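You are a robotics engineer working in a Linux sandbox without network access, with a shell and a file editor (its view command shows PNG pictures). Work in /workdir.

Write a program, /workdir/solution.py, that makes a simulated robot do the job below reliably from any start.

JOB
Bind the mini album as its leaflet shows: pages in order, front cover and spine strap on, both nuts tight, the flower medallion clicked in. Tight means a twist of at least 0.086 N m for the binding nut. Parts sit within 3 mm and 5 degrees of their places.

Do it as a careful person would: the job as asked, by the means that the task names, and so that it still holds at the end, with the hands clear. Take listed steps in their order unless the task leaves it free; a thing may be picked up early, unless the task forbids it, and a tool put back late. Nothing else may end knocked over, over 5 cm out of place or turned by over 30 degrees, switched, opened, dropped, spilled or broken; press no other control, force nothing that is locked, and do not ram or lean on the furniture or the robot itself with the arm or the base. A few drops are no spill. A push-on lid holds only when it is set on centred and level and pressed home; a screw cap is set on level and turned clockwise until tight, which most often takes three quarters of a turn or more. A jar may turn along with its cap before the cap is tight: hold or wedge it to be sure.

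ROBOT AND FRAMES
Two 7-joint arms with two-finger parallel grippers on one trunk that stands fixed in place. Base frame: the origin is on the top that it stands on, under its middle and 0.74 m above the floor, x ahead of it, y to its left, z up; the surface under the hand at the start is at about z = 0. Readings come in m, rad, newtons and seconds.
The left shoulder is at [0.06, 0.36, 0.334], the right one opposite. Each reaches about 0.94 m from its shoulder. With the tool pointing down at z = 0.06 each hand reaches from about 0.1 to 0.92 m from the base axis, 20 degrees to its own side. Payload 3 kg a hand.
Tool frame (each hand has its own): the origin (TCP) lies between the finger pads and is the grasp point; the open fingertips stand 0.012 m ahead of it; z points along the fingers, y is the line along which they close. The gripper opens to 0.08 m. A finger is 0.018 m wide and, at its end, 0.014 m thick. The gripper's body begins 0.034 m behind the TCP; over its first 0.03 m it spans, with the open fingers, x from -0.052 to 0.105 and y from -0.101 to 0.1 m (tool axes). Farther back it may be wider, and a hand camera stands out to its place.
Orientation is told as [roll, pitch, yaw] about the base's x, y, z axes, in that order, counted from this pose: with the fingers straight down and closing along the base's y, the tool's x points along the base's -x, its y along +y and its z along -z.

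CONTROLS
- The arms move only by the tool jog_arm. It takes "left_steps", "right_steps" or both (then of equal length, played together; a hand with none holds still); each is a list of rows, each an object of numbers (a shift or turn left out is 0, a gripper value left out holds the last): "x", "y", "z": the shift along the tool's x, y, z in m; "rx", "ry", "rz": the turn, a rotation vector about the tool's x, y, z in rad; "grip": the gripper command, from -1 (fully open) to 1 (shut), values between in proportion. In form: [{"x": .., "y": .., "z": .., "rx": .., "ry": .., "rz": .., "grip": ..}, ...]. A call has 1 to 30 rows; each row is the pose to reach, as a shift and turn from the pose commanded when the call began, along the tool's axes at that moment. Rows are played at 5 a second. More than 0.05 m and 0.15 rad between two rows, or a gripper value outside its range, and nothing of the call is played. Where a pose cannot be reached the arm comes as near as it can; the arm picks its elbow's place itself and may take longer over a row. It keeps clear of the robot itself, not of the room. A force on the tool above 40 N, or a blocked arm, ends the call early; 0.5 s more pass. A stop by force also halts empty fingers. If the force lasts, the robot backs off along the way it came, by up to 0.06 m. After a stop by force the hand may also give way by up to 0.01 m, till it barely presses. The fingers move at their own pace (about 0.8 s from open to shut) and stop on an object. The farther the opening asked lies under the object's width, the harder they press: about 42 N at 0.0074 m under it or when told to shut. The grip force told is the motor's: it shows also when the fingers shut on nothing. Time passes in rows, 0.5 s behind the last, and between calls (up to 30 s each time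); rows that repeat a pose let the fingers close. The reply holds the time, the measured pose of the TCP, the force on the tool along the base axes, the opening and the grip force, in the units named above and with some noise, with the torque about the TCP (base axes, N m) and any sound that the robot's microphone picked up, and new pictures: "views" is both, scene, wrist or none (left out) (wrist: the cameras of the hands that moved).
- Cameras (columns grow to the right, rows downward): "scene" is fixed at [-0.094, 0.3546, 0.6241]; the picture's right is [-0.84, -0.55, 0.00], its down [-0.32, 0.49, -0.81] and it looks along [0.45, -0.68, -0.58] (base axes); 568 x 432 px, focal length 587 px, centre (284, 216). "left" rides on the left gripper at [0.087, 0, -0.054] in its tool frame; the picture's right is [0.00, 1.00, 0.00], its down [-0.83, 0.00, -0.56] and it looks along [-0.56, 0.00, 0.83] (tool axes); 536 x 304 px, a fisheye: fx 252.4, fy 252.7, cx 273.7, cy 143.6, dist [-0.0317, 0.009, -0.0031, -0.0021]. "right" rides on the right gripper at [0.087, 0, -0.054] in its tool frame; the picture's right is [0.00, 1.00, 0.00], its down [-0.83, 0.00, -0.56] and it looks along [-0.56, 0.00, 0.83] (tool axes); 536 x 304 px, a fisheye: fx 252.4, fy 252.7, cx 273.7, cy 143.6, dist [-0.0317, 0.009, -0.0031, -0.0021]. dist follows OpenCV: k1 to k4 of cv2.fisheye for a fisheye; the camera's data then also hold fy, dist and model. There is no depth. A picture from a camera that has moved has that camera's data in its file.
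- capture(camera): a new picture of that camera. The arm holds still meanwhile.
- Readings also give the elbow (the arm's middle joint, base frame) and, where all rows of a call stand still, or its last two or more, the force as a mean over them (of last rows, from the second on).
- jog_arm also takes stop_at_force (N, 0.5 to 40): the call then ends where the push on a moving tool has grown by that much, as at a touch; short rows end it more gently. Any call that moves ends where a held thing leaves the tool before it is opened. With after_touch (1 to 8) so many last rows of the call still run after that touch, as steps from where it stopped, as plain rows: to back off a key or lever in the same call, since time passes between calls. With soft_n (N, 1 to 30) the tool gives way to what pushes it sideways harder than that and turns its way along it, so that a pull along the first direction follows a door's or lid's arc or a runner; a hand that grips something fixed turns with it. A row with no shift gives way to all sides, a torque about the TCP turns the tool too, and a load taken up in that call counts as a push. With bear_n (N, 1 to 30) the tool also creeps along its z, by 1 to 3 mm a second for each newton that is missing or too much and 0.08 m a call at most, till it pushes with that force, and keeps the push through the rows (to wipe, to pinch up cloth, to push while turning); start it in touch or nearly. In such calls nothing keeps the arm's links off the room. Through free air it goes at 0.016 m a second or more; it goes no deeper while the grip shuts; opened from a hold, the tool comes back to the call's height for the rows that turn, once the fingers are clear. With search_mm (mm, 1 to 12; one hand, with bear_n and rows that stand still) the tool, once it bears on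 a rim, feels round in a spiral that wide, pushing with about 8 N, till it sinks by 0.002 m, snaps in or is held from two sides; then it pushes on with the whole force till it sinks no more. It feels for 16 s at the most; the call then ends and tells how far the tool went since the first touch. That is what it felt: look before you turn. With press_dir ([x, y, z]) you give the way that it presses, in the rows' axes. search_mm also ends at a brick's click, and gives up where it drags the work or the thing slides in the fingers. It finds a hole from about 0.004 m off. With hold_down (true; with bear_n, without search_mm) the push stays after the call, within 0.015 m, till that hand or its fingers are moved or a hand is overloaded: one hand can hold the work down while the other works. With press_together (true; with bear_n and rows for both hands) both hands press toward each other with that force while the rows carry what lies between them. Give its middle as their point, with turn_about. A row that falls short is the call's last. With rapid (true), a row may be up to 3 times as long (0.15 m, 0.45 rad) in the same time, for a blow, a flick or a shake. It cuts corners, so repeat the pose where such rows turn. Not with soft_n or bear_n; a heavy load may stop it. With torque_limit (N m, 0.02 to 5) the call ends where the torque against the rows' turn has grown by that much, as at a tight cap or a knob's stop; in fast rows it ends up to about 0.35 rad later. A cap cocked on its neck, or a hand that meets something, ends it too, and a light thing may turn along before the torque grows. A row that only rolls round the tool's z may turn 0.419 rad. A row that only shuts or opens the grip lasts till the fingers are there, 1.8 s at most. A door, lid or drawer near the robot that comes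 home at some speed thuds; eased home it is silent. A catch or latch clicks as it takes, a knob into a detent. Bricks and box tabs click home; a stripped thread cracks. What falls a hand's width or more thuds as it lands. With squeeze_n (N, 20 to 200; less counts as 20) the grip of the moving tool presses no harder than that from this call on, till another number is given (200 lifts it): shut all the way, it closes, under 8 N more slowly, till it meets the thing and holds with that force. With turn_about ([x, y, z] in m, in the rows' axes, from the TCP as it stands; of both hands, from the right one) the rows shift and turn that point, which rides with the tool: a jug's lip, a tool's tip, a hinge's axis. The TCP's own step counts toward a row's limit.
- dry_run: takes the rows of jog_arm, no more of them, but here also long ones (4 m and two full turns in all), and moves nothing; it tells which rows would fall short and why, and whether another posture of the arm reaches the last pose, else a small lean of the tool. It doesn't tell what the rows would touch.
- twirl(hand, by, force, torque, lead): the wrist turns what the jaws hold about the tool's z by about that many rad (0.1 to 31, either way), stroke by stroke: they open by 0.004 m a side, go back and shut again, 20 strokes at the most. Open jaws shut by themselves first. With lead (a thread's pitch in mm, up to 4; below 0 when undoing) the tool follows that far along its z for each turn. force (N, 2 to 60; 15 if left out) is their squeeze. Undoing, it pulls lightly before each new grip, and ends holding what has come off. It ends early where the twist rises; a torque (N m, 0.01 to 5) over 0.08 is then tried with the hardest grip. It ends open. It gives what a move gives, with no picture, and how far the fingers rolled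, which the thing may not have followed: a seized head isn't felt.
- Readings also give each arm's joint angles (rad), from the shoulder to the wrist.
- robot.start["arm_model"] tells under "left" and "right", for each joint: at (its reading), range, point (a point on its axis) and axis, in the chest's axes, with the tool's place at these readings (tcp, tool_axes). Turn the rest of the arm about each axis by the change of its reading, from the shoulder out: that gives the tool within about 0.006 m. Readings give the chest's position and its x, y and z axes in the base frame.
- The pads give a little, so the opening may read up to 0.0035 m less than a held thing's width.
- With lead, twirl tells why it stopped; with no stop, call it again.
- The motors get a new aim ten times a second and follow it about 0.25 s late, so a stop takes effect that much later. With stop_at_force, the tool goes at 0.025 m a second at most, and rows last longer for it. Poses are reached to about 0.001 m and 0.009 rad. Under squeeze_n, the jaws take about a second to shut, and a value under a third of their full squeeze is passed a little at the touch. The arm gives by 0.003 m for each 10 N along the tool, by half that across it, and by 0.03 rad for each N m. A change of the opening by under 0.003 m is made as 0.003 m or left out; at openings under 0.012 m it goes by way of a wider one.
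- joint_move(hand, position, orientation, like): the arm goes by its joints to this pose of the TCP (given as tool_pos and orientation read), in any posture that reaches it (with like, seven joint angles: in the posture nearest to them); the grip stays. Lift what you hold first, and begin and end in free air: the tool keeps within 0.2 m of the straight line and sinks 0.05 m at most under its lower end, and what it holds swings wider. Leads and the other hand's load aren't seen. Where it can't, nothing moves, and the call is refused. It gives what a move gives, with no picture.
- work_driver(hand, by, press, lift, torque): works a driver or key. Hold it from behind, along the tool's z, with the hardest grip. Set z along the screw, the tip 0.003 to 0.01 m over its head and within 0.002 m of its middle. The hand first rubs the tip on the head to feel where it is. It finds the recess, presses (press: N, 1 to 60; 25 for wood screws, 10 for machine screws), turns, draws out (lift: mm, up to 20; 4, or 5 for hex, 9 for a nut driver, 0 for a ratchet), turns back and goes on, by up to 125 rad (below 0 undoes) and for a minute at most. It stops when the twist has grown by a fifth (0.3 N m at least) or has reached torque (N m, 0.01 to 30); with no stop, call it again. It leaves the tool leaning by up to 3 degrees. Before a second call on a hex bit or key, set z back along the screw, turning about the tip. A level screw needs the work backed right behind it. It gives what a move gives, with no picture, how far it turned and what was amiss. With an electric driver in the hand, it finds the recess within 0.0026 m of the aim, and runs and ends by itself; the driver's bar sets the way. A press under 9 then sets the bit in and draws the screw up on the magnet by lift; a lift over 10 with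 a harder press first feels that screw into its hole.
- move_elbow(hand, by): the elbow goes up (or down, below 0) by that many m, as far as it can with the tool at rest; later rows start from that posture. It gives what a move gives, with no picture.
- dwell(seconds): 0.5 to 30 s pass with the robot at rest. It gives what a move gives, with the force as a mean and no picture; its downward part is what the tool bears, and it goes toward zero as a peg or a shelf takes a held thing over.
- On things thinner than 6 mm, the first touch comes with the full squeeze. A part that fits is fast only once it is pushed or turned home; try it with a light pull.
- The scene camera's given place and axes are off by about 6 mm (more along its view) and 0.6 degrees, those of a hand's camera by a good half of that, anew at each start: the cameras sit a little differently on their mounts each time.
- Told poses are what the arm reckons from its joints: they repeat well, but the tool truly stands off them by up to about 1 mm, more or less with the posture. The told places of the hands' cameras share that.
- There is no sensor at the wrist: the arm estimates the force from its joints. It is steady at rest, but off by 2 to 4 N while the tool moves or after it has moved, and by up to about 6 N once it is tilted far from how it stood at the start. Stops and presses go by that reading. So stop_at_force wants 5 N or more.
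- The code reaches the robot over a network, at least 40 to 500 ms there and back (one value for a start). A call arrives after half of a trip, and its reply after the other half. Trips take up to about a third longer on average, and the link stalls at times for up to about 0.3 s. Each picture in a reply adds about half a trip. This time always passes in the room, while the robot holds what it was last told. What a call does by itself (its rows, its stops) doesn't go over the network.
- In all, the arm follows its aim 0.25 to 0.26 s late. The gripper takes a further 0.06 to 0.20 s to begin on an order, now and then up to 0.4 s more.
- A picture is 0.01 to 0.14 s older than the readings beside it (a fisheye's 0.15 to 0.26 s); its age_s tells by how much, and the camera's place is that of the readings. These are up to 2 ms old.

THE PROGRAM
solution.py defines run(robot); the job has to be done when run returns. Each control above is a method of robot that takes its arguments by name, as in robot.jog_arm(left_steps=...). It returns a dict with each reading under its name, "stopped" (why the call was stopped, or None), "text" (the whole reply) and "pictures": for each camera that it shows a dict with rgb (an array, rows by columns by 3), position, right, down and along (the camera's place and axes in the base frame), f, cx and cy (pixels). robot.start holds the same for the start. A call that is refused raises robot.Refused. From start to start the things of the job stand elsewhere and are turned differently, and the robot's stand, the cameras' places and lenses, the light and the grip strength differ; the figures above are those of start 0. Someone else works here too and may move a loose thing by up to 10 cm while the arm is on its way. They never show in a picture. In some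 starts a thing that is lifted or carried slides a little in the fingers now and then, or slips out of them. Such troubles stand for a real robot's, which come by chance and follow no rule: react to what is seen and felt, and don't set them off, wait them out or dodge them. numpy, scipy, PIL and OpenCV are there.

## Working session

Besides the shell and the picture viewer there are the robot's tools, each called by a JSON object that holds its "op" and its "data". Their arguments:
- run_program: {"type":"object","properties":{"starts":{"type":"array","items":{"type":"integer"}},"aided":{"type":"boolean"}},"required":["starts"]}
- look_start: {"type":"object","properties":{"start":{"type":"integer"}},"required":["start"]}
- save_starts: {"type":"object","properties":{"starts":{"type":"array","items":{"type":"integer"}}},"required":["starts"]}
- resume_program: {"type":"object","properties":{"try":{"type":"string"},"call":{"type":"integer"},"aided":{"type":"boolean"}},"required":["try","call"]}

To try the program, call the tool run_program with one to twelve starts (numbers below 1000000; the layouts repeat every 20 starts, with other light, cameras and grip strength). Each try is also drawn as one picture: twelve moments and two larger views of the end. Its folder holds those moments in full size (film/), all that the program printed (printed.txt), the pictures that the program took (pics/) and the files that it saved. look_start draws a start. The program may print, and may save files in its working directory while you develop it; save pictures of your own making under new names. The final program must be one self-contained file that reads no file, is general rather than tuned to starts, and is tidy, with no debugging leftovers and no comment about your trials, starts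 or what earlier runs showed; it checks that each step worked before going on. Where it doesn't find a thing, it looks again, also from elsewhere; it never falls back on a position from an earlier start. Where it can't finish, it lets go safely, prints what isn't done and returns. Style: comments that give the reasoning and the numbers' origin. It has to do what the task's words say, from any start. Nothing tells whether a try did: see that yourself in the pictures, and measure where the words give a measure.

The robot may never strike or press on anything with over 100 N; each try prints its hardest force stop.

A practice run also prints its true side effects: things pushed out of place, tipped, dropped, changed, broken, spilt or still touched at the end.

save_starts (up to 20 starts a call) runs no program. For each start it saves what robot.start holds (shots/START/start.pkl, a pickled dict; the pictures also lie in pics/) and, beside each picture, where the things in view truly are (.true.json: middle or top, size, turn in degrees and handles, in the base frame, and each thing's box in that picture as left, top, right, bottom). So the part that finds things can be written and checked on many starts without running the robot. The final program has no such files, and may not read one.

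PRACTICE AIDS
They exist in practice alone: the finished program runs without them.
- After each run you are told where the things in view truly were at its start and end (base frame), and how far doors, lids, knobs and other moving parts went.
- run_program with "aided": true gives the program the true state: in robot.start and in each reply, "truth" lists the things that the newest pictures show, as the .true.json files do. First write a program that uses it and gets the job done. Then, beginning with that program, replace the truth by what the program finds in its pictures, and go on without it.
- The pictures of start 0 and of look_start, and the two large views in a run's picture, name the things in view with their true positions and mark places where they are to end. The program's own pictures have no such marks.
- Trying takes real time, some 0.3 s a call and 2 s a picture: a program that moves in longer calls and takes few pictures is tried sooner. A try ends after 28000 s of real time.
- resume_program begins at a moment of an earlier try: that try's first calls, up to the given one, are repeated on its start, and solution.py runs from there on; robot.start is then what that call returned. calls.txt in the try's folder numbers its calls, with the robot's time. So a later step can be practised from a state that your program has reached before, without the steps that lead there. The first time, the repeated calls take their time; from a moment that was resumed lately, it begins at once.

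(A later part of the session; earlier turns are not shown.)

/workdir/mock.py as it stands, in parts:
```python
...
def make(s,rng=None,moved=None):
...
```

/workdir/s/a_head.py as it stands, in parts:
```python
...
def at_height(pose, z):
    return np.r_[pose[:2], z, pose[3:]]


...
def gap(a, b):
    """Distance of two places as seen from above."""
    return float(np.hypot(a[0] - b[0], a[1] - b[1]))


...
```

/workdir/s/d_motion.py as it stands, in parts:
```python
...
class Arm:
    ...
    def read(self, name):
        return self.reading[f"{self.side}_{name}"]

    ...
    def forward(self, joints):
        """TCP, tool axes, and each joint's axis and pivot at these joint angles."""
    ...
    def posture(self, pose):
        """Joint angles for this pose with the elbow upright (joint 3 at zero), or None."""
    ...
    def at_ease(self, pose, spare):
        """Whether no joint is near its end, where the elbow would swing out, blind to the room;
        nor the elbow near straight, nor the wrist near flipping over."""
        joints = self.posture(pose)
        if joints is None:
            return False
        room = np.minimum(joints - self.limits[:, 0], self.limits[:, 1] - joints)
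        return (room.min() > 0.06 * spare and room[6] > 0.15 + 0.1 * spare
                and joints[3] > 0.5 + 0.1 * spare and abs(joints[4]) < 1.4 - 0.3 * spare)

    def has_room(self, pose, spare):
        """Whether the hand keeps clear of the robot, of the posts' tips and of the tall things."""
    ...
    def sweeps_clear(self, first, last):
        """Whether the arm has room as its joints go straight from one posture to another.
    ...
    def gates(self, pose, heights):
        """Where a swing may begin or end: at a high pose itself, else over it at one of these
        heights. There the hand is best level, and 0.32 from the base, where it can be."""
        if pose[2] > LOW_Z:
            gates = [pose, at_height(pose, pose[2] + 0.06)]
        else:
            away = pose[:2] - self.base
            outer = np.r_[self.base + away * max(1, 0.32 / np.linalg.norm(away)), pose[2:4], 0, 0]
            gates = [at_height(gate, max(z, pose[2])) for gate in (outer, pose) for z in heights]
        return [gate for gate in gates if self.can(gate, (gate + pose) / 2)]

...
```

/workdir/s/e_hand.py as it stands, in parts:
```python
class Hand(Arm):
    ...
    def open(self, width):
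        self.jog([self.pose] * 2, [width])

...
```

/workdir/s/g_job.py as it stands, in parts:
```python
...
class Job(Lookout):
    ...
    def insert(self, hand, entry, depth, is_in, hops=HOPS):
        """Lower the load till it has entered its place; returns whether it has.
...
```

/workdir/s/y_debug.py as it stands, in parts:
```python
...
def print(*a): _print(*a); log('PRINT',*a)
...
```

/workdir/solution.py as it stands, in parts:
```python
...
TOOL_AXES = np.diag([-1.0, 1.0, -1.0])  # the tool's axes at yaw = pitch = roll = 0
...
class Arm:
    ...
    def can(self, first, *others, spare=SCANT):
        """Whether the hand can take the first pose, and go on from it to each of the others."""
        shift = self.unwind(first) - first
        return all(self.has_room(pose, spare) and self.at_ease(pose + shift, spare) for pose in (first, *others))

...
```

```bash
cd /workdir && cat s/g_job.py s/h_run.py
```

```text
# ----------------------------------------------------------------------------------------- job

PAGE_GRIP = -0.004  # between the rails (0.018 from a card's middle), a little away from the brush
# How far the fingertips reach under a part's top; for a page it is 5 mm. They end 3.5 mm over a
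# nut's foot, and over the plate of the strap, which is held by its ridge.
DEPTH = {FRONT: 0.0046, NUT: 0.0085, MEDALLION: 0.0055, STRAP: -0.0012}
PLAY = {NUT: 0.0047, MEDALLION: 0.001}  # how far over its seat a part stands before it is fastened
SHOULDER = 0.0173  # where a post's thin thread ends on its 4 mm shank
# A hole finds its rounded post from 1.4 mm off. After a miss the aim goes round at that distance.
HOPS = np.array([(0, 0), (0, 1), (-1, -0.5), (1, -0.5), (0, -1.4), (1.3, 0.8), (-1.3, 0.8)]) * 1.1 * MM
ALL_ROUND = np.arange(24) * np.pi / 12
# The fingers straddle the strap within 0.62 rad; beyond that they would meet its ridge.
SECTOR = 0.5
CREEP = 0.25  # how far the album may creep round under a nut's strokes before it is set straight
NUT_TURNS = (-SECTOR - CREEP, SECTOR + CREEP)
NUT_OPEN = 0.024
TURN_Z = 0.034  # the TCP while a nut is turned: fingertips 5 mm over the strap
PITCH = 0.0008  # of the thread; a nut meets the strap after PLAY / PITCH = 5.9 turns
NEARLY_DOWN, PAST_TIGHT = 5.5, 7.7  # turns


def pinches(x, y, tips, yaws):
    """Poses of a hand whose fingertips end at this point. Leaning helps close to the robot."""
    # A pitched finger reaches lower with the corner of its 18 mm wide end.
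    return [frame([x, y, tips + TIPS * np.cos(pitch) + 0.009 * abs(np.sin(pitch)), yaw, pitch])
            for pitch in (0, -0.25, 0.3, -0.35, 0.55) for yaw in yaws]


def grasps(part):
    """Poses of the hand in the frame of a part that it holds."""
    return pinches(PAGE_GRIP * (part in CARDS), 0, -DEPTH.get(part, 0.005), (0, np.pi) if part.period else ALL_ROUND)


class Job(Lookout):
    """The steps of the job."""

    def __init__(self, robot):
        super().__init__(robot)
        self.snags = []  # where the fingertips were stopped on their way down round the part at hand
        self.loose = None  # a part that seems to be in its place, but could not be fastened there

    # ----- what is in reach

    def place_of(self, part, album):
        spot = {STRAP: POSTS.mean(0), MEDALLION: SOCKET, NUT: POSTS[self.bound % 2]}.get(part, np.zeros(3))
        return album @ frame([*spot[:2], part.seat])

    def in_place(self, part, pose):
        """Whether a part sits on the album. One that lies beside the posts is over 8 mm off."""
        over = pose[2, 3] - part.seat
        return (apart(pose, self.place_of(part, self.album)) < 0.007 and tilt_of(pose) < 0.13 and over > -0.0017
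                and (over < PLAY.get(part, 0) + 0.0017 or part is NUT) and part is not self.loose)

    def seats(self, part, album, held):
        """Poses of a hand that holds the part as `held` and has it in its place on the album."""
        hands = [self.place_of(part, album) @ frame([0, 0, 0, yaw]) @ np.linalg.inv(held)
                 for yaw in np.arange(0, 6.2, part.period or np.pi / 12)]
        if part is MEDALLION:  # the fingers close along the spine, clear of the strap
            hands = [pose for pose in hands if abs(np.sin(turn_between(album, pose))) > 0.9]
        return [pose_of(pose) for pose in hands]

    def plainest(self, pose, choice):
        """All pairs of a hand and a grasp on a thing at this pose, the least leaning first."""
        def cost(option):
            hand, grasp = option
            yaw, pitch, roll = np.abs(pose_of(pose @ grasp)[3:])
            return 2 * roll + pitch + 1.5 * abs(pose_of(grasp)[4]) + 0.05 * yaw + 0.1 * (hand is self.right)

        return sorted(product(self.hands, choice), key=cost)

    def option(self, part, pose, album, spares=(AMPLE, SCANT)):
        """A hand and grasp that take the part at this pose and bring it to the album, or None."""
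        others = [lead[:3, 3] for lead in self.leads.get(part, []) if apart(lead, pose) > part.width]
        others = np.reshape(others + self.snags, (-1, 3))

        def snagged(choice):  # a finger measures 18 by 14 mm, and a nut 16 mm across
            x, y, _ = np.abs(apply(np.linalg.inv(level(pose @ choice[1], 0)), others)).T
            return np.sum((x < 0.02) & (y < part.opening / 2 + 0.028))

        for _, choices in groupby(sorted(self.plainest(pose, grasps(part)), key=snagged), snagged):
            for spare, (hand, grasp) in product(spares, choices):
                def fits(goal):
                    return hand.can(goal, hover(goal), spare=spare)

                if fits(pose_of(pose @ grasp)) and any(map(fits, self.seats(part, album, np.linalg.inv(grasp)))):
                    return hand, grasp
        return None

    def upright(self, spot, album, turns=(), spares=(AMPLE, SCANT)):
        """A hand and its pose upright over a spot of the album, from which it can make these turns."""
        choice = [frame([*spot[:2], TURN_Z, yaw]) for yaw in (0, np.pi)]
        for spare, (hand, grasp) in product(spares, self.plainest(album, choice)):
            pose = hand.unwind(pose_of(album @ grasp))
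            if hand.can(pose, hover(pose), *(turned(pose, turn) for turn in turns), spare=spare):
                return hand, pose
        raise Trouble("no hand reaches the album where it lies")

    def workable(self, album):
        """Whether the steps that are left can be done with the album at this pose."""
        try:
            self.upright(SOCKET, album, (), [AMPLE])
            for post in POSTS[self.bound:]:
                self.upright(post, album, NUT_TURNS, [AMPLE])
        except Trouble:
            return False
        return all(self.option(card, lead, album, [AMPLE]) for card in CARDS for lead in self.leads.get(card, [])[:1])

    def make_room(self):
        """If the album lies too close to the robot, slide it to the nearest good place."""
        start = pose_of(self.album)[:4]

        def effort(move):
            # A board reaches up to 0.06 from the part on it; the album measures 0.1 by 0.058.
            boards = np.vstack([apply(np.linalg.inv(frame(start + share * move)), self.boards) for share in (0.5, 1)])
            room = np.linalg.norm(np.maximum(np.abs(boards[:, :2]) - [0.05, 0.029], 0), axis=1)
            return np.hypot(*move[:2]) + 0.08 * abs(move[3]) + 2 * np.maximum(0.06 - room, 0).sum()

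        if self.workable(self.album):
            return
        steps = np.linspace(-0.14, 0.14, 15)
        margins = np.array([(1, 1, 0, 1), (1, -1, 0, -1), (-1, 1, 0, -1), (-1, -1, 0, 1)]) * [0.006, 0.006, 0, 0.06]
        for move in sorted(np.array(list(product(steps, steps, [0], np.linspace(-0.9, 0.9, 5)))), key=effort):
            if all(self.workable(frame(start + move + margin)) for margin in margins):
                self.slide(frame(start + move))
                return

    def slide(self, goal):
        """Slide the album over the top, by a post that carries no loose nut."""
        covered = self.top is FRONT
        yaws = ALL_ROUND[np.abs(np.sin(ALL_ROUND)) < 0.3] if covered else ALL_ROUND  # across the strap
        tips = max(self.top.seat, 0.008) + 0.0035  # 1.5 mm over the strap, and over the nut board
        choice = [grasp for k, post in enumerate(POSTS) if not (covered and k == self.bound)
                  for grasp in pinches(*post[:2], tips, yaws)]

        def move(grasp):
            return wrap(pose_of(goal @ grasp) - pose_of(self.album @ grasp))

        for spare, (hand, grasp) in product((AMPLE, SCANT), self.plainest(self.album, choice)):
            start = pose_of(self.album @ grasp)
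            end = start + move(grasp)
            if hand.can(start, hover(start), end, hover(end), spare=spare):
                break
        else:
            raise Trouble("no hand reaches a post of the album")
        self.go(hand, hover(start), NUT_OPEN)
        self.see_album(hand.look())
        start = hand.approach(pose_of(self.album @ grasp), 0.02, 0.008, 0)
        hand.shut(200)
        hand.move(start + move(grasp), step=0.006, stop_at_force=2 * TOUCH)
        self.album = level(frame(hand.pose) @ np.linalg.inv(grasp), 0)
        hand.open(NUT_OPEN)
        hand.rise()
        self.see_album(hand.look())

    # ----- picking up

    def close_in(self, part, lead):
        """Follow a lead till the part is measured: hand, grasp and pose, or None."""
        for _ in range(4):
            option = self.option(part, lead, self.album)
            if option is None:
                return None
            hand, grasp = option
            sightings = self.sightings(hand, hover(pose_of(lead @ grasp)), part, lead)
            view, pose = next(sightings, (None, None))
            if pose is None:
                return None
            if part in CARDS:  # large enough to show its height and tilt in one picture
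                pose = level(pose, pose[2, 3]) if tilt_of(pose) < 0.03 else pose
            elif apart(pose, lead) < 0.02:
                both = [(view, pose), *islice(sightings, 1)]
                # On the album's spine the strap's ends show poorly, so either picture will do.
                placed = [pose for _, pose in both if part is STRAP and self.in_place(part, pose)]
                if placed:
                    return hand, grasp, placed[0]
                pose = self.measure(part, both)
            if pose is None:
                return None
            last, lead = lead, pose
            change = Rotation.from_matrix((np.linalg.inv(last) @ pose)[:3, :3]).magnitude()
            if apart(pose, last) < 0.015 and change < 0.2 and hand.can(pose_of(pose @ grasp)):
                return hand, grasp, pose
        return None

    def find(self, part):
        """Hand, grasp and pose for the part, wherever it lies now."""
        leads = self.leads.setdefault(part, [])
        near = (leads[0] if leads else self.album)[:2, 3]
        while leads:
            found = self.close_in(part, leads[0])
            if found:
                leads[0] = found[2]
                return found
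            leads.pop(0)
        for lead in chain([self.place_of(part, self.album)], self.search(part, near)):
            found = self.close_in(part, lead)
            if found:
                leads.insert(0, found[2])
                return found
        raise Trouble(f"the {part.name} is not to be found")

    def drag(self, hand, part, pose):
        """Drag a fallen card or strap with the fingertips to where the top is bare all round it."""
        view, ground = hand.look(), level(pose, 0)
        size = np.array([0.05, part.width / 2]) + 0.005
        room = np.maximum(size, part.opening / 2 + 0.02)  # a finger is 14 mm thick
        grid = np.dstack([*np.meshgrid(*np.linspace(-room, room, 30).T), np.zeros((30, 30))])

        def cost(shift):
            shades, seen = view.sample(apply(ground, grid + shift))
            grey = seen & (np.abs(np.diff(shades)).max(2) < 0.15)  # card, wood and felt have over 0.2
            return 1.5 * np.linalg.norm(shift) - np.mean(grey | (np.abs(grid + shift)[..., :2] < size).all(2))

        over, steps = np.r_[pose[:2, 3], pose[2, 3] + TIPS + 0.015, hand.pose[3:]], np.linspace(-0.06, 0.06, 13)
        for shift in sorted((np.array([x, y, 0]) for x, y in product(steps, steps) if gap((x, y), (0, 0)) > 0.012),
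                            key=cost):
            move = np.r_[ground[:3, :3] @ shift, 0, 0, 0]
            if hand.can(over + move) and self.option(part, frame(move) @ pose, self.album):
                self.go(hand, over, 0.004)
                hand.move(at_height(over, over[2] - 0.02), step=0.002, stop_at_force=TOUCH)
                pressed = at_height(hand.pose, hand.measured()[2] - 0.002)  # about 6 N
                hand.move(pressed, pressed + move, step=0.005, stop_at_force=2 * TOUCH)
                hand.rise()
                self.leads[part][0], self.snags = frame(move) @ pose, []
                return

    def pick(self, part, hand, grasp, pose):
        goal = pose_of(pose @ grasp)
        self.go(hand, hover(goal))
        with suppress(Trouble):
            hand.move(hand.approach(goal, 0.02, 0.01, 0.005), step=0.0015, stop_at_force=TOUCH)
        # The ground stops the fingers 2.6 mm short round a fallen page; another card, 5.3 mm.
        short = hand.measured()[2] - goal[2]
        if short > 0.004:
            hand.rise()
            self.snags += list(apply(frame(goal), np.outer([1, -1], [0, part.opening / 2 + 0.007, 0])))
            if len(self.snags) > 2 and part.period and pose[2, 3] < part.rest - 0.003:
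                self.drag(hand, part, pose)
            raise Trouble(f"the fingers have no room round the {part.name}")
        if short > 0.001:  # they must not close while they bear on something
            hand.move(at_height(hand.pose, hand.measured()[2] + 0.0003))
        hand.shut(20)
        if not hand.grips(part):
            hand.open(part.opening)
            raise Trouble(f"the fingers missed the {part.name}")
        self.leads[part].pop(0)
        self.snags, self.loose = [], None
        hand.load, hand.held, hand.origin = part, np.linalg.inv(frame(hand.measured())) @ pose, pose
        if part not in CARDS:  # the pads square up the strap, and a round part has no yaw of its own
            hand.held = hand.held @ frame([0, 0, 0, pose_of(np.linalg.inv(hand.held))[3]])
            hand.origin = frame(hand.measured()) @ hand.held
        hand.see_load(hand.look(), "taken")
        hand.rise()

    def free_hands(self):
        """Put a held part back where it was, and lift the open fingers clear."""
        for hand in self.hands:
            if hand.load:
                goal = pose_of(hand.origin @ np.linalg.inv(hand.held))
                hand.rise()
                there = self.reach(hand, hover(goal))
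                hand.move(at_height(hand.pose, goal[2] + MM if there else TIPS), step=0.003, stop_at_force=TOUCH)
                hand.let_go(hand.origin[2, 3])
            elif hand.pose[2] < CARRY_Z - MM:
                hand.open(max(hand.read("opening"), NUT_OPEN))
                hand.rise()

    def put_in(self, part, place, fasten=None):
        """Go on from wherever the part is till it is seen in its place, then fasten it."""
        for attempt in range(10):
            try:
                if attempt:  # whatever went wrong may have moved the album
                    self.free_hands()
                    self.search_album()
                self.make_room()
                hand, grasp, pose = self.find(part)
                if not self.in_place(part, pose):
                    self.pick(part, hand, grasp, pose)
                    place(hand)
                    hand, grasp, pose = self.find(part)
                if not self.in_place(part, pose):
                    raise Trouble(f"the {part.name} lies beside its place")
                if fasten:
                    fasten(pose)
                self.leads[part].pop(0)
                return
            except Trouble as trouble:
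                print("A step did not work out:", trouble)
        raise Trouble("ten attempts have failed")

    # ----- setting down

    def choose_seat(self, hand):
        """A pose in reach at which the hand has its load in place, with the least turn from here."""
        poses = sorted(map(hand.unwind, self.seats(hand.load, self.album, hand.held)),
                       key=lambda pose: abs(pose[3] - hand.pose[3]))
        for spare, pose in product((AMPLE, SCANT), poses):
            if hand.can(pose, hover(pose), spare=spare):
                return pose
        raise Trouble(f"the {hand.side} hand does not reach the album")

    def aim(self, hand):
        """The pose at which the hand, turned as it is, has its load in place."""
        return min(self.seats(hand.load, self.album, hand.held), key=lambda pose: abs(wrap(pose[3] - hand.pose[3])))

    def insert(self, hand, entry, depth, is_in, hops=HOPS):
        """Lower the load till it has entered its place; returns whether it has.

        Its top is at `entry` when it meets the album, and is lowered by `depth` from there.
        `is_in` judges its pose after that.
        """
        hand.see_load(self.find_album(hand, self.choose_seat(hand)[3]))
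        self.go(hand, at_height(self.choose_seat(hand), CARRY_Z))
        lift = entry - hand.load.seat
        hand.approach(self.aim(hand), lift + 0.016)
        hand.see_load(hand.look())
        for hop in hops:
            hand.rise(self.aim(hand)[2] + lift + 0.008)
            goal = hand.approach(self.aim(hand) + np.r_[hop, np.zeros(4)], lift + 0.01, lift + 0.006, lift + 0.002)
            hand.move(at_height(goal, goal[2] + lift - depth), step=0.0012, stop_at_force=TOUCH)
            if is_in(hand.see_load(hand.look(), "pushed")):
                return True
        return False

    def thread(self, hand):
        """Lower a card or the strap on to both posts and let it drop the last millimetres."""
        part = hand.load
        holes = POSTS - (part is STRAP) * POSTS.mean(0) - [0, 0, part.thickness]

        def height(pose):
            return apply(pose, holes)[:, 2].max()

        if not self.insert(hand, POST_TIP + part.thickness, 0.005, lambda pose: height(pose) < POST_TIP - 0.0025):
            raise Trouble(f"the {part.name} does not find the posts")
        for _ in range(4):
            # A hole that is off by over 0.8 mm catches on the shoulder. Circling inward from the
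            # thread's play of 1.3 mm draws the light album to the middle of the holes.
            seat = self.aim(hand)
            middle = at_height(hand.pose, seat[2] + SHOULDER + 0.002 + part.thickness - part.seat)
            circles = [middle + np.r_[np.cos(k * np.pi / 4), np.sin(k * np.pi / 4), np.zeros(4)] * radius
                       for k, radius in enumerate(np.linspace(0.002, 0.0006, 24))]
            hand.jog([middle] + circles + [middle], stop_at_force=TOUCH)
            # The fingertips stop 0.9 mm over the stack, which they would drag, and the nut board.
            lowest = max(seat[2], max(part.seat - part.thickness, 0.008) + 0.0009 + TIPS)
            hand.move(at_height(middle, lowest), step=0.0012, stop_at_force=TOUCH)
            if height(hand.see_load(hand.look(), "pushed")) < SHOULDER - 0.0005:
                hand.let_go(part.seat)
                return
        raise Trouble(f"the {part.name} sticks on the posts")

    def stack(self, card):
        def note(pose):
            self.album, self.top = level(pose, 0), card
        self.put_in(card, self.thread, note)

    def start_nut(self, hand):
        # On its post the nut stands only 2 mm lower than on the post's tip, and its thread would
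        # carry the album off. So in doubt it is let go there too; the next look tells.
        standing = NUT.seat + PLAY[NUT]
        self.insert(hand, POST_TIP + NUT.thickness, 0.003, lambda pose: pose[2, 3] < standing + 0.0011, HOPS[:4])
        hand.let_go(standing)

    def start_medallion(self, hand):
        standing = MEDALLION.seat + PLAY[MEDALLION]
        if not self.insert(hand, MEDALLION.seat + 0.0025, 0.0025,
                           lambda pose: hand.snapped or pose[2, 3] < standing + 0.0009):
            raise Trouble("the medallion does not find its hole")
        hand.let_go(standing)

    # ----- fastening

    @staticmethod
    def stroke(hand, middle, half, step):
        """Take a new grip on the nut and turn it clockwise from `half` before to `half` after the
        middle pose, bearing on it. Returns the push at the end."""
        free = at_height(hand.pose, middle[2])
        back = list(np.linspace(free, turned(middle, half), 4))
        # The arm gives 1 mm for 2.4 N here, so 6 mm make 14 N; the pads hold about 21 N.
        pressed = at_height(middle, middle[2] - 0.006)
        turns = [turned(pressed, turn) for turn in np.linspace(half, -half, round(2 * half / step) + 1)]
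        openings = [None, NUT_OPEN, None, None, None, 0]
        poses = [free, *back, back[-1], (back[-1] + turns[0]) / 2, *turns]
        if not hand.jog(poses, openings, squeeze_n=200) or not hand.grips(NUT):
            raise Trouble("the fingers lost the nut")
        return hand.read("contact_force")[2]

    def see_swing(self, view):
        """How far the album has turned about the nut in the fingers, by its cover's colours."""
        turns = np.arange(-1.4, 0.7, 0.01)
        pivots = [frame([*view.hand[:2, 3], FRONT.seat, pose_of(self.album)[3] + turn]) for turn in turns]

        def blueness(points):
            points = np.c_[points, np.zeros(len(points))] - POSTS[self.bound]
            shades, seen = view.sample(np.array([apply(pivot, points) for pivot in pivots]))
            return (shades[..., 2] - shades[..., 0]) * seen

        # The fingers may hide much of the navy field, and its gold crosses repeat; both count.
        field, margin = (np.clip(blueness(box(50, -29, 12.5, band) * MM) - 0.1, 0, 0.2).sum(1) for band in (0, 10))
        crosses = FRONT.shape.spots[:, :2]
        ground = np.min([blueness(crosses + step) for step in 5 * MM * np.r_[np.eye(2), -np.eye(2)]], axis=0)
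        return turns[np.argmax(field - margin + 12 * np.clip(ground - blueness(crosses), 0, 0.3).sum(1))]

    def turn_nut(self, turns):
        """Work the nut on from so many turns, till it is tight or the album has crept too far.

        There is no room for the other hand to hold the album, so the push on the nut holds it, and
        also gauges the twist: the album only turns along at 0.016 N m for each newton of push.
        With 7 N or more that is over 0.11 N m, against the 0.086 N m asked for. Should the album
        be wedged, the pads slip instead, at over 0.12 N m. Returns the new count of turns.
        """
        post = POSTS[self.bound]
        hand, over = self.upright(post, self.album, NUT_TURNS)
        self.find_album(hand, over[3])
        hand, over = self.upright(post, self.album, NUT_TURNS)
        self.go(hand, at_height(over, CARRY_Z), NUT_OPEN)
        over = hand.approach(over, 0.015, 0.006, 0)
        unloaded, swing, crept, proofs = hand.read("contact_force")[2], 0, 0, 0
        while turns < PAST_TIGHT and abs(crept) < CREEP:
            # Short, slow strokes at the end keep the album from swinging far.
            half, step = (SECTOR, 0.25) if turns < NEARLY_DOWN else (0.3, 0.1)
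            push = self.stroke(hand, turned(over, swing), half, step) - unloaded
            turns += half / np.pi
            swing = self.see_swing(hand.look())
            if swing < crept - 0.2:  # the picture tells it to 0.05 rad
                # Without the push, the tight nut carries the album back to where it lay.
                free = at_height(hand.pose, hand.measured()[2] + 0.0005)
                hand.move(free, turned(free, -swing))
                swing = crept = self.see_swing(hand.look())
                proofs += push > 7
                turns = PAST_TIGHT if proofs == 3 else max(turns, NEARLY_DOWN)
            elif half == SECTOR:
                crept = swing
        hand.jog([at_height(hand.pose, hand.measured()[2] + 0.0005)] * 2, [None, NUT_OPEN])
        hand.rise()
        self.album = self.album @ frame([*post, swing]) @ frame(-post)
        return turns

    def screw(self, pose):
        """Run the nut down from where it stands and tighten it."""
        sunk = NUT.seat + PLAY[NUT] - pose[2, 3]
        home, turns = self.album, self.turn_nut(sunk / PITCH if sunk > MM else 0)  # under 1 mm is not sure
        while turns < PAST_TIGHT:
            self.slide(home)
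            turns = self.turn_nut(turns)
        found = self.close_in(NUT, self.place_of(NUT, self.album))
        if found and found[2][2, 3] > NUT.seat + 0.0015:
            raise Trouble("the nut has not gone down to the strap")
        self.bound += 1

    def click(self, pose):
        """Press the medallion home with the fingertips; the pads would slip at the 22 N it takes."""
        hand, over = self.upright(SOCKET, self.album)
        over = np.r_[pose[:2, 3], MEDALLION.seat + TIPS, over[3:]]
        self.go(hand, hover(over), 0.004)
        over = hand.approach(over, 0.015, 0.008)
        hand.move(at_height(over, over[2] - 0.012), step=0.001, stop_at_force=32)
        hand.rise()
        if not (self.left.snapped or self.right.snapped):
            self.loose = MEDALLION
            raise Trouble("the medallion did not click")


def run(robot):
    job = Job(robot)
    steps = [("finding the kit", job.survey, ()),
             *((card.name, job.stack, (card,)) for card in CARDS),
             (STRAP.name, job.put_in, (STRAP, job.thread)),
             ("first nut", job.put_in, (NUT, job.start_nut, job.screw)),
             ("second nut", job.put_in, (NUT, job.start_nut, job.screw)),
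             (MEDALLION.name, job.put_in, (MEDALLION, job.start_medallion, job.click))]
    try:
        while steps:
            _, step, arguments = steps[0]
            step(*arguments)
            steps.pop(0)
        print("The album is bound.")
    except Trouble as trouble:
        print(f"Giving up, as {trouble}. Not done:", ", ".join(name for name, _, _ in steps))
    with suppress(Trouble):
        job.free_hands()
    for hand in job.hands:
        with suppress(Trouble):
            hand.park()
```

```bash
cd /workdir && cat s/y_debug.py mock.py mockall.sh; cat s/b_view.py
```

```text
# ---- debugging only
import pickle, json, time, os
LOG=open('log.txt','w')
_print=print
def log(*a): _print(*a,file=LOG,flush=True)
def mm(x): return np.round(np.asarray(x)*1000,1).tolist()
TRUTH={}; COUNT=[0]
def tnote(rep):
    seen={}
    for t in rep.get('truth') or []: seen.setdefault(t['name'],[]).append(t)
    TRUTH.update(seen)
def tshow(*names): return [(n[:12],t['centre'],t['yaw']+90,t['tilt']) for n in names for t in TRUTH.get(n,[])]
def _look(self):
    self.reading=self.robot.dwell(seconds=0.5); self.check_load()
    rep=self.robot.capture(camera=self.side); tnote(rep); COUNT[0]+=1
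    pickle.dump(dict(pic=rep['pictures'][self.side],truth=rep.get('truth'),cmd=self.pose,side=self.side,meas=self.measured(),mount=self.mount,held=self.held,load=self.load and self.load.name),open('v%03d.pkl'%COUNT[0],'wb'))
    log('  v%03d'%COUNT[0],'t%.0f'%self.reading['time'],self.side,mm(self.measured()),'q3 %.2f'%self.read('joint angles')[2],'open',self.read('opening'),'F',self.read('contact_force'),'Mz',self.read('moment')[2],'g',self.read('finger_force'))
    return View(rep['pictures'][self.side],self.measured(),self.mount)
Hand.look=_look
def spy(cls,name,show):
    f=getattr(cls,name)
    def g(self,*a,**k):
        r=f(self,*a,**k); log(name,*show(self,r,*a)); return r
    setattr(cls,name,g)
spy(Hand,'calibrate',lambda s,r,a:(mm(s.mount),{p.name[:3]:len(v) for p,v in a.items()}))
spy(Hand,'see_load',lambda s,r,*a:(s.load.name,'held',mm(pose_of(s.held)),'at',mm(pose_of(r)),'share %.2f'%SHARE[0],near(s.load,r)))
spy(Lookout,'see_album',lambda s,r,*a:(mm(pose_of(s.album)[[0,1,3]]),'share %.2f'%SHARE[0],near(BACK,s.album)))
SHARE=[0]
_bf=Shape.best_fit
def bf(self,*a):
    r=_bf(self,*a); SHARE[0]=r[1]; return r
Shape.best_fit=bf
def near(part,pose):
    ts=[t for n in TRUTH for t in TRUTH[n] if part.name.split()[-1] in n and (part.name.split()[-1]!='cover' or part.name in n) and 'board' not in n]
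    if not ts or pose is None: return ''
    t=min(ts,key=lambda t:gap(t['centre'],pose[:2,3])); return 'T',mm(t['centre']),round(wrap(np.radians(t['yaw']+90))*1000),t['tilt'],mm(t['foot_top_z'])
spy(Job,'close_in',lambda s,r,p,l:(p.name,r is not None and (r[0].side,mm(pose_of(r[1])[3:5]),mm(pose_of(r[2])),near(p,r[2]))))
spy(Job,'slide',lambda s,r,g:(mm(pose_of(g)[[0,1,3]]),))
spy(Shape,'triangulate',lambda s,r,*a:(mm(pose_of(r[0])),r[1]))
spy(Lookout,'sight',lambda s,r,v,p,l:(p.name,r is not None and mm(pose_of(r))))
def print(*a): _print(*a); log('PRINT',*a)
PARTS={p.name:p for p in [BACK,STRAP,NUT,MEDALLION]+CARDS}
def checkpoint(J,name):
    r=J.robot.dwell(seconds=0.5)
    L=lambda x: None if x is None else np.round(x,6).tolist()
    st=dict(time=r['time'],leads={p.name:[L(x) for x in l] for p,l in J.leads.items()},album=L(J.album),top=J.top.name,bound=J.bound,boards=L(J.boards),count=COUNT[0],
        hands=[dict(mount=L(h.mount),row=L(h.row),pose=L(h.pose),held=L(h.held),origin=L(h.origin),load=h.load and h.load.name,vp=L(J.viewpoints[h])) for h in J.hands],model={k:J.model[k] for k in J.model})
    json.dump(st,open('cp_%s.json'%name,'w')); log('CHECKPOINT',name,r['time'])
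def restore(robot,st):
    for k,v in st['model'].items(): robot.start.setdefault(k,v)
    robot.start.update(st['model'])
    J=Job(robot); J.model=st['model']; A=lambda x: None if x is None else np.array(x)
    J.leads.update({PARTS[n]:[A(x) for x in l] for n,l in st['leads'].items()}); J.album=A(st['album']); J.top=PARTS[st['top']]; J.bound=st['bound']; J.boards=A(st['boards']); COUNT[0]=st['count']
    for h,s in zip(J.hands,st['hands']):
        h.mount,h.row,h.pose,h.held,h.load=A(s['mount']),A(s['row']),A(s['pose']),A(s['held']),PARTS.get(s['load']); J.viewpoints[h]=A(s['vp']); h.origin=A(s['origin'])
    return J
_init=Job.__init__
def init(J,robot):
    tnote(robot.start); _init(J,robot); J.model=json.loads(json.dumps({k:robot.start[k] for k in ('arm_model','chest position')},default=lambda x:x.tolist()))
Job.__init__=init
def _sv(s,r):
    for p,l in s.leads.items(): log(p.name,[mm(pose_of(x)[:4]) for x in l])
    checkpoint(s,'survey'); return ()
spy(Lookout,'survey',_sv)
spy(Job,'put_in',lambda s,r,p,*a:(checkpoint(s,p.name.split()[p in (STRAP,NUT,MEDALLION)]+(str(s.bound) if p is NUT else '')),))
_drive=Arm.drive
HARD=['']
def drive(self,control,goal,**o):
    r=_drive(self,control,goal,**o)
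    extra=[l for l in self.reading['text'].split('\n') if not l.startswith(('left','right','chest','time','stop')) and l!=HARD[0]]
    for l in extra:
        if l.startswith('hardest'): HARD[0]=l
    if not r or extra: log('  JOG',r,(self.reading['stopped'] or '')[11:70],mm(goal),mm(self.measured()),self.read('contact_force'),extra)
    if 'like' in o: log('  SWING',self.side,mm(goal),'q3',self.read('joint angles')[2])
    return r
Arm.drive=drive
def scene(robot,*names):
    tnote(robot.capture(camera='scene')); return [(t['centre'],t['yaw']) for n in names for t in TRUTH.get(n,[])]

def nutinfo():
    a=TRUTH['album back cover'][0]; return a['yaw'],[((t['yaw']-a['yaw'])%360,t['centre'][2]) for t in TRUTH.get('binding nut',[]) if gap(t['centre'],a['centre'])<.05]
spy(Job,'see_swing',lambda s,r,v:('%.2f'%r,)+(('T %.2f'%wrap(np.radians(nutinfo()[0]+90)-pose_of(s.album)[3]),nutinfo()[1]) if TRUTH else ()))
spy(Job,'turn_nut',lambda s,r,t:(t,r))
_clear=Arm.clear
def clear(self,poses):
    r=_clear(self,poses)
    if not r: log('  NOTCLEAR',self.side,mm(poses[0]),mm(poses[-1]))
    return r
Arm.clear=clear
spy(Job,'drag',lambda s,r,h,p,o:(p.name,mm(pose_of(o)),mm(pose_of(s.leads[p][0]))))
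spy(Hand,'shut',lambda s,r,q:(mm(s.measured()),s.read('opening'),s.read('finger_force'),s.read('contact_force')))
"""offline run of the job's logic with perfect motion and sight; checks routes exist"""
from t23 import *
import sys,copy
exec(open('s/h_run.py').read())
STAT={}
DRIFT=float(os.environ.get('DRIFT',0))
def drifted(h,pose,q):
    d=DRIFT*(1 if abs(q[1])<.25 else .3); wanted,free=frame(pose)[:3,:3]@TOOL_AXES,[0,1,3,4,5,6]; j=q.copy()
    for k in range(40):
        step3=np.clip(d-j[2],-.1,.1); j[2]+=step3; j[0]-=step3
        tcp,tool,axes,piv=h.forward(j); miss=np.r_[pose[:3]-tcp,Rotation.from_matrix(wanted@tool.T).as_rotvec()]
        if np.linalg.norm(miss)<.002 and step3==0: return j if np.all((j>h.limits[:,0])&(j<h.limits[:,1])) else q
        Jc=np.c_[np.cross(axes,tcp-piv),axes].T[:,free]; st=np.linalg.solve(Jc.T@Jc+1e-4*np.eye(6),Jc.T@miss); j[free]+=st*min(1,.3/abs(st).max())
    return q
def make(s,rng=None,moved=None):
    J=layout(s); W={p:[x.copy() for x in l] for p,l in J.leads.items()}; notes=[]; world=dict(album=J.album.copy(),turns=0)
    if moved: moved(W,world,J)
    robot=J.robot; robot.Refused=KeyError; robot.jog_arm=robot.joint_move=None
    for h in J.hands: h.reading=copy.deepcopy({k:v for k,v in robot.start.items() if k!='pictures'}); h.reading.update(stopped=None,text='snap'*0); h.worst=0
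    def drive(h,control,goal,**a):
        q=h.posture(np.array(goal)); r=h.reading; S=h.side+'_'
        if q is None: notes.append('NOIK%s'%np.round(goal,2)); q=np.array(h.read('joint angles'))
        if DRIFT and 'like' not in a and goal[2]<.135: q=drifted(h,np.array(goal),q)
        r[S+'joint angles']=q; r[S+'tool_pos']=np.array(goal[:3]); r[S+'orientation']=wrap(np.array(goal[:2:-1])); h.pose=np.array(goal,float)
        STAT['elbow']=min(STAT.get('elbow',0),h.forward(q)[3][3,1])
        r[S+'contact_force']=[0,0,10*(goal[2]<.03)]
        if a.get('stop_at_force')==32: h.snapped=True
        for row in a.get(S+'steps',[]):
            if 'grip' in row:
                o=(1-row['grip'])*.04; r[S+'opening'],r[S+'finger_force']=o,0
                if o==0:
                    for p,l in W.items():
                        for x in l:
                            if gap(x[:2,3],goal)<.01 and abs(x[2,3]-goal[2])<.016 and (p is not FRONT and p not in CARDS or x[2,3]>.018 or gap(x[:2,3],world['album'][:2,3])>.02): r[S+'opening'],r[S+'finger_force']=p.width-MM,20; h.got=x
        return True
    for h in J.hands:
        h.drive=lambda c,g,h=h,**a: drive(h,c,g,**a); h.clear=lambda p:True
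        h.look=lambda h=h: types.SimpleNamespace(hand=frame(h.pose),place=h.pose[:3])
        h.see_load=lambda v,st=None,h=h: frame(h.pose)@h.held
        def let_go(z,h=h):
            p=h.load; Hand.let_go(h,z); h.got[:]=J.leads[p][0]; world['turns']=0
        h.let_go=let_go
        def travel(goal,opening=None,h=h):
            a=h.pose.copy(); r=Arm.travel(h,goal,opening)
            if not r and h.can(goal): notes.append('noroute %s %s>%s'%(h.side[0],np.round(a[:5],2).tolist(),np.round(goal[:5],2).tolist()))
            return r
        h.travel=travel
        def glide(goal,o,h=h):
            a=h.pose.copy(); r=Arm.glide(h,goal,o)
            if r and max(a[2],goal[2])>.13: notes.append('highglide %s %s>%s'%(h.side[0],np.round(a[:5],2).tolist(),np.round(goal[:5],2).tolist()))
            return r
        h.glide=glide
        def swing(goal,o,h=h):
            a=h.pose.copy(); r=Arm.swing(h,goal,o)
            if r and h.load: notes.append('loadswing %s %s'%(h.side[0],h.load.name))
            return r
        h.swing=swing
    def sight(view,part,lead):
        c=[x for x in W[part] if apart(x,lead)<.15 and J.is_loose(part,x)]
        return min(c,key=lambda x:apart(x,lead)).copy() if c else None
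    J.sight=sight; J.measure=lambda part,s: s[0][1] if len(s)>1 else None
    def see_album(v): J.album=world['album'].copy()
    J.see_album=see_album
    J.scan=lambda views,part,z:[(2,views[0],x.copy()) for x in W[part]]
    def slide(goal):
        sv=J.see_album; first=[1]
        def sa(v):
            if first: first.pop(); sv(v)
        J.see_album=sa
        try: Job.slide(J,goal)
        finally: J.see_album=sv
        D=J.album@np.linalg.inv(world['album']); notes.append('slide %s'%np.round(pose_of(J.album)-pose_of(world['album']),2)[[0,1,3]].tolist())
        for l in W.values():
            for x in l:
                if apart(x,world['album'])<.045: x[:]=D@x
        world['album']=J.album.copy()
    J.slide=slide
    def see_swing(v):
        world['turns']+=1
        if world['turns']>3:
            for x in W[NUT]:
                if gap(x[:2,3],v.place)<.005: x[2,3]=NUT.seat
            return -.35*(world['turns']%2==0)
        return 0
    J.see_swing=see_swing
    def survey():
        rows=[h.row for h in J.hands]
        for h in J.hands: h.row=None
        for h in J.hands: h.park() or notes.append('nopark')
        n=len(list(J.look_round(J.left,LEFT_VIEWS)))
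        for h in J.hands: h.row=rows[0]
        J.viewpoints[J.right]=np.add(RIGHT_VIEWS,[0,J.leads[CARDS[0]][0][1,3],0,0,0])
        m=len(list(J.look_round(J.right,J.viewpoints[J.right])))
        if (n,m)!=(7,4): notes.append('views %d %d'%(n,m))
    J.survey=survey
    return J,notes
def play(s,moved=None):
    global Job,print
    J,notes=make(s,moved=moved); STAT.clear(); t=time.time(); G=run.__globals__; assert G is Job.put_in.__globals__ or 1
    import builtins
    Job.put_in.__globals__['print']=G['print']=lambda *a: notes.append(' '.join(map(str,a)))
    JJ=Job
    class F:
        slide=JJ.slide
        def __new__(c,r): return J
    G['Job']=F
    try: run(None)
    finally: G['Job']=JJ; Job.put_in.__globals__['print']=G['print']=builtins.print
    if not all(h.pose[2]>.45 for h in J.hands): notes.append('NOT PARKED')
    return 'L%d %.0fs elbow %.3f '%(s,time.time()-t,STAT['elbow'])+' | '.join(dict.fromkeys(notes))
if __name__=='__main__':
    for s in map(int,sys.argv[1:]): print(play(s),flush=True)
export OMP_NUM_THREADS=1; (python mock.py 0 1 2 3 4 5 6 7 8 9 > /tmp/a.txt 2>&1 &  python mock.py 10 11 12 13 14 15 16 17 18 19 > /tmp/b.txt 2>&1; wait); cat /tmp/a.txt /tmp/b.txt | cut -c1-420 | grep -v "[0-9] The album is bound"

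# ------------------------------------------------------------------------------------ pictures

CAMERA = np.array([-0.087, 0, 0.054])  # its place on the hand, from the robot's data sheet


class View:
    """A picture of a hand camera (fisheye), with the geometry to measure in it."""

    def __init__(self, picture, hand_pose, mount):
        # The camera's place follows from the hand's reading, so that seeing and moving share
        # their errors.
        self.hand = frame(hand_pose)
        self.told = Rotation.from_matrix(np.array([picture["right"], picture["down"], picture["along"]]).T)
        self.focal = np.array([picture["f"], picture["fy"]])
        self.centre = np.array([picture["cx"], picture["cy"]])
        self.distortion = np.r_[picture["dist"][::-1], 1]
        self.remount(mount)
        # On a logarithmic scale a shadow only adds a constant; the 12 keeps the grain of dark
        # pixels small. The grey top fills most of any picture and gives the colour cast.
        shades = np.log(picture["rgb"].astype(np.float32) + 12)
        tints = (shades - shades.mean(2, keepdims=True))[(picture["rgb"].min(2) > 40)
                                                         & (picture["rgb"].max(2) < 240)][::7]
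        cast = np.zeros(3, np.float32)
        for radius in (0.25, 0.15, 0.1, 0.06, 0.06):
            near = np.linalg.norm(tints - cast, axis=1) < radius
            cast = np.median(tints[near], axis=0) if near.any() else cast
        self.shades = shades - cast

    def remount(self, mount):
        """Correct the camera's nominal pose by a shift on the hand and a turn about its own axes."""
        self.place = apply(self.hand, CAMERA + mount[:3])
        self.axes = (self.told * Rotation.from_rotvec(mount[3:])).as_matrix()

    def project(self, points):
        local = (points - self.place) @ self.axes
        sideways = np.hypot(local[..., 0], local[..., 1]) + 1e-12
        angle = np.arctan2(sideways, local[..., 2])
        scale = angle * np.polyval(self.distortion, np.minimum(angle, 1.3) ** 2) / sideways
        return local[..., :2] * scale[..., None] * self.focal + self.centre

    def sample(self, points):
        """Log colours at a two-dimensional array of points, and which of them are in view."""
        pixels = self.project(points).astype(np.float32)
        height, width = self.shades.shape[:2]
        seen = (pixels > 1).all(-1) & (pixels[..., 0] < width - 2) & (pixels[..., 1] < height - 2)
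        seen &= np.linalg.norm((pixels - self.centre) / self.focal, axis=-1) < 0.98  # image circle
        return cv2.remap(self.shades, pixels, None, cv2.INTER_CUBIC, borderMode=cv2.BORDER_REPLICATE), seen
```

```bash
cd /workdir && sed -i 's/abs(joints\[4\]) < 1.4 - 0.3 \* spare/abs(joints[4]) < 2.1 - 0.15 * spare/' s/d_motion.py && grep -n "joints\[4\]" s/d_motion.py && for d in 0 0.6 -1.2; do echo DRIFT $d; DRIFT=$d bash mockall.sh; done
```

```text
88:                and joints[3] > 0.5 + 0.1 * spare and abs(joints[4]) < 2.1 - 0.15 * spare)
DRIFT 0
L0 3s elbow -0.412 slide [0.02, -0.0, 0.0] | The album is bound.
L14 6s elbow -0.461 slide [0.1, 0.04, 0.0] | highglide r [0.33, -0.28, 0.06, -1.64, 0.3]>[0.4, -0.36, 0.5, 0.0, 0.0] | loadswing r binding nut | The album is bound.
L19 2s elbow -0.400 loadswing l flower medallion | The album is bound.
DRIFT 0.6
L0 3s elbow -0.422 slide [0.02, -0.0, 0.0] | The album is bound.
L14 7s elbow -0.501 slide [0.1, 0.04, 0.0] | highglide r [0.33, -0.28, 0.06, -1.64, 0.3]>[0.4, -0.36, 0.5, 0.0, 0.0] | loadswing r binding nut | The album is bound.
L19 2s elbow -0.400 loadswing l flower medallion | The album is bound.
DRIFT -1.2
L0 4s elbow -0.407 slide [0.02, -0.0, 0.0] | The album is bound.
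L14 7s elbow -0.456 slide [0.1, 0.04, 0.0] | highglide r [0.33, -0.28, 0.06, -1.64, 0.3]>[0.4, -0.36, 0.5, 0.0, 0.0] | loadswing r binding nut | The album is bound.
L19 3s elbow -0.400 loadswing l flower medallion | The album is bound.
```

```bash
cd /workdir && cat t23.py | head -40; cat > /tmp/q.py <<'X'
import sys; sys.path.insert(0,'/workdir')
from mock import *
J,notes=make(14)
h=J.right
p=np.array([0.33,-0.284,0.065,-1.64,0.3,0]); h.pose=p
print(h.base, gap(p,h.base), h.posture(p))
away=p[:2]-h.base
outer=np.r_[h.base+away*max(1,.32/np.linalg.norm(away)),p[2:4],0,0]
for g in (outer,p):
    for z in (.065,.085,.105,.135,.17):
        q=at_height(g,z); print(np.round(q,2),h.can(q),h.has_room(q,.25),np.round(h.posture(q),2))
home=np.r_[0.40,h.base[1],0.5,0,0,0]
print(h.limits, h.posture(home))
for g in h.gates(p,(0.105,LOW_Z)):
    first,last=h.posture(g),h.posture(home)
    print(g,h.sweeps_clear(first,last))
    for joints in np.linspace(first,last,12):
        tcp,tool,_,piv=h.forward(joints); ps=np.r_[tcp, Rotation.from_matrix(tool @ TOOL_AXES).as_euler("ZYX")]
        print('   ',np.round(ps,2),np.round(piv[3],2),h.has_room(ps,0))
X
python /tmp/q.py
```

```text
from dev import *
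import types,time
def layout(s):
    T=truth(s)
    for d in RUNS:
        if int(d.split('start')[-1])%20==s and os.path.exists(d+'/T.json'):
            T=T+[t for l in json.load(open(d+'/T.json')).values() for t in l]
    def g(n):
        o=[]
        for t in T:
            if t['name']==n and all(gap(t['centre'],q['centre'])>.01 for q in o): o.append(t)
        return o
    f=lambda t,z: frame([*t['centre'][:2],z,np.radians(t['yaw']+90)])
    F=f(g('album front cover')[0],.019)
    P={CARDS[i]:[F@frame([0,k*.088,0])] for i,k in ((0,-2),(1,2),(2,-1),(3,1),(4,0))}
    P[STRAP]=[f(g('spine strap')[0],.018)]; P[NUT]=[f(t,.02) for t in g('binding nut')]; P[MEDALLION]=[f(g('flower medallion')[0],.0236)]
    J=Job(types.SimpleNamespace(start=load(s))); J.leads.update(P); J.album=f(g('album back cover')[0],0)
    J.boards=[p[:3,3] for l in P.values() for p in l]
    for h in J.hands: h.row=P[CARDS[1]][0]
    return J
if __name__=='__main__':
  for s in range(20):
    J=layout(s); o='L%2d'%s; t=time.time()
    def go(hand,pose,*a): raise KeyError(hand.side,np.round(pose,2))
    J.go=go; sl=J.slide
    def slide(goal):
        global o
        try: sl(goal)
        except KeyError as e: o+=' SLIDE %s by %s'%(e.args,np.round(pose_of(goal)-pose_of(J.album),2)[[0,1,3]])
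        J.album=goal
    J.slide=slide; J.make_room(); o+=' %.1fs'%(time.time()-t)
    for part in CARDS+[STRAP,NUT,MEDALLION]:
        for i,p in enumerate(J.leads[part]):
            J.bound=i; r=J.option(part,p,J.album)
            o+=' %s:%s'%(part.name[:3],'----' if r is None else r[0].side[0]+('%.0f/%.2f'%tuple(pose_of(p@r[1])[3:5]*[57.3,1])).replace('/0.00','').replace('/-0.00',''))
    for post in POSTS:
        try: h,p=J.upright(post,J.album,NUT_TURNS); o+=' S:%s%.0f'%(h.side[0],p[3]*57.3)
        except Trouble: o+=' S:----'
    print(o)
[ 0.06 -0.36] 0.28061578715389485 [0.38 0.02 0.   2.95 1.43 0.27 0.61]
[ 0.37 -0.27  0.06 -1.64  0.    0.  ] False True [0.27 0.07 0.   2.95 0.   0.11 1.91]
[ 0.37 -0.27  0.08 -1.64  0.    0.  ] False True [ 0.27 -0.02  0.    2.97  0.    0.2   1.91]
[ 0.37 -0.27  0.1  -1.64  0.    0.  ] False True [ 0.27 -0.12  0.    2.97  0.    0.28  1.91]
[ 0.37 -0.27  0.14 -1.64  0.    0.  ] False True [ 0.27 -0.25  0.    2.98  0.    0.41  1.91]
[ 0.37 -0.27  0.17 -1.64  0.    0.  ] False True [ 0.27 -0.39  0.    2.97  0.    0.56  1.91]
[ 0.33 -0.28  0.06 -1.64  0.3   0.  ] True True [0.38 0.02 0.   2.95 1.43 0.27 0.61]
[ 0.33 -0.28  0.08 -1.64  0.3   0.  ] True True [ 0.36 -0.09  0.    3.    1.23  0.29  0.8 ]
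[ 0.33 -0.28  0.1  -1.64  0.3   0.  ] False True [ 0.33 -0.21  0.    3.05  1.02  0.33  0.99]
[ 0.33 -0.28  0.14 -1.64  0.3   0.  ] False True [ 0.26 -0.38  0.    3.1   0.74  0.43  1.22]
[ 0.33 -0.28  0.17 -1.64  0.3   0.  ] False True [ 0.2  -0.56  0.    3.11  0.55  0.58  1.38]
[[-2.86  2.86]
 [-1.73  1.73]
 [-2.86  2.86]
 [ 0.1   3.04]
 [-2.86  2.86]
 [-0.58  3.12]
 [-3.65  2.08]] [-0.   -0.68  0.    2.27  0.    1.55  0.  ]
```

```bash
cd /workdir && python - <<'X'
p='s/d_motion.py'; t=open(p).read()
t=t.replace("""pose[2:4], 0, 0]
            gates = [at_height(gate, max(z, pose[2])) for gate in (outer, pose) for z in heights]""","""pose[2:]]
            gates = [at_height(gate, max(z, pose[2])) for gate in (np.r_[outer[:4], 0, 0], outer, pose) for z in heights]""")
open(p,'w').write(t)
X
for d in 0 0.6 -1.2; do echo DRIFT $d; DRIFT=$d bash mockall.sh; done
```

```text
DRIFT 0
L0 3s elbow -0.412 slide [0.02, -0.0, 0.0] | The album is bound.
L14 6s elbow -0.461 slide [0.1, 0.04, 0.0] | loadswing r binding nut | The album is bound.
L19 2s elbow -0.400 loadswing l flower medallion | The album is bound.
DRIFT 0.6
L0 3s elbow -0.422 slide [0.02, -0.0, 0.0] | The album is bound.
L14 7s elbow -0.501 slide [0.1, 0.04, 0.0] | loadswing r binding nut | The album is bound.
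L19 2s elbow -0.400 loadswing l flower medallion | The album is bound.
DRIFT -1.2
L0 3s elbow -0.407 slide [0.02, -0.0, 0.0] | The album is bound.
L14 6s elbow -0.456 slide [0.1, 0.04, 0.0] | loadswing r binding nut | The album is bound.
L19 3s elbow -0.400 loadswing l flower medallion | The album is bound.
```

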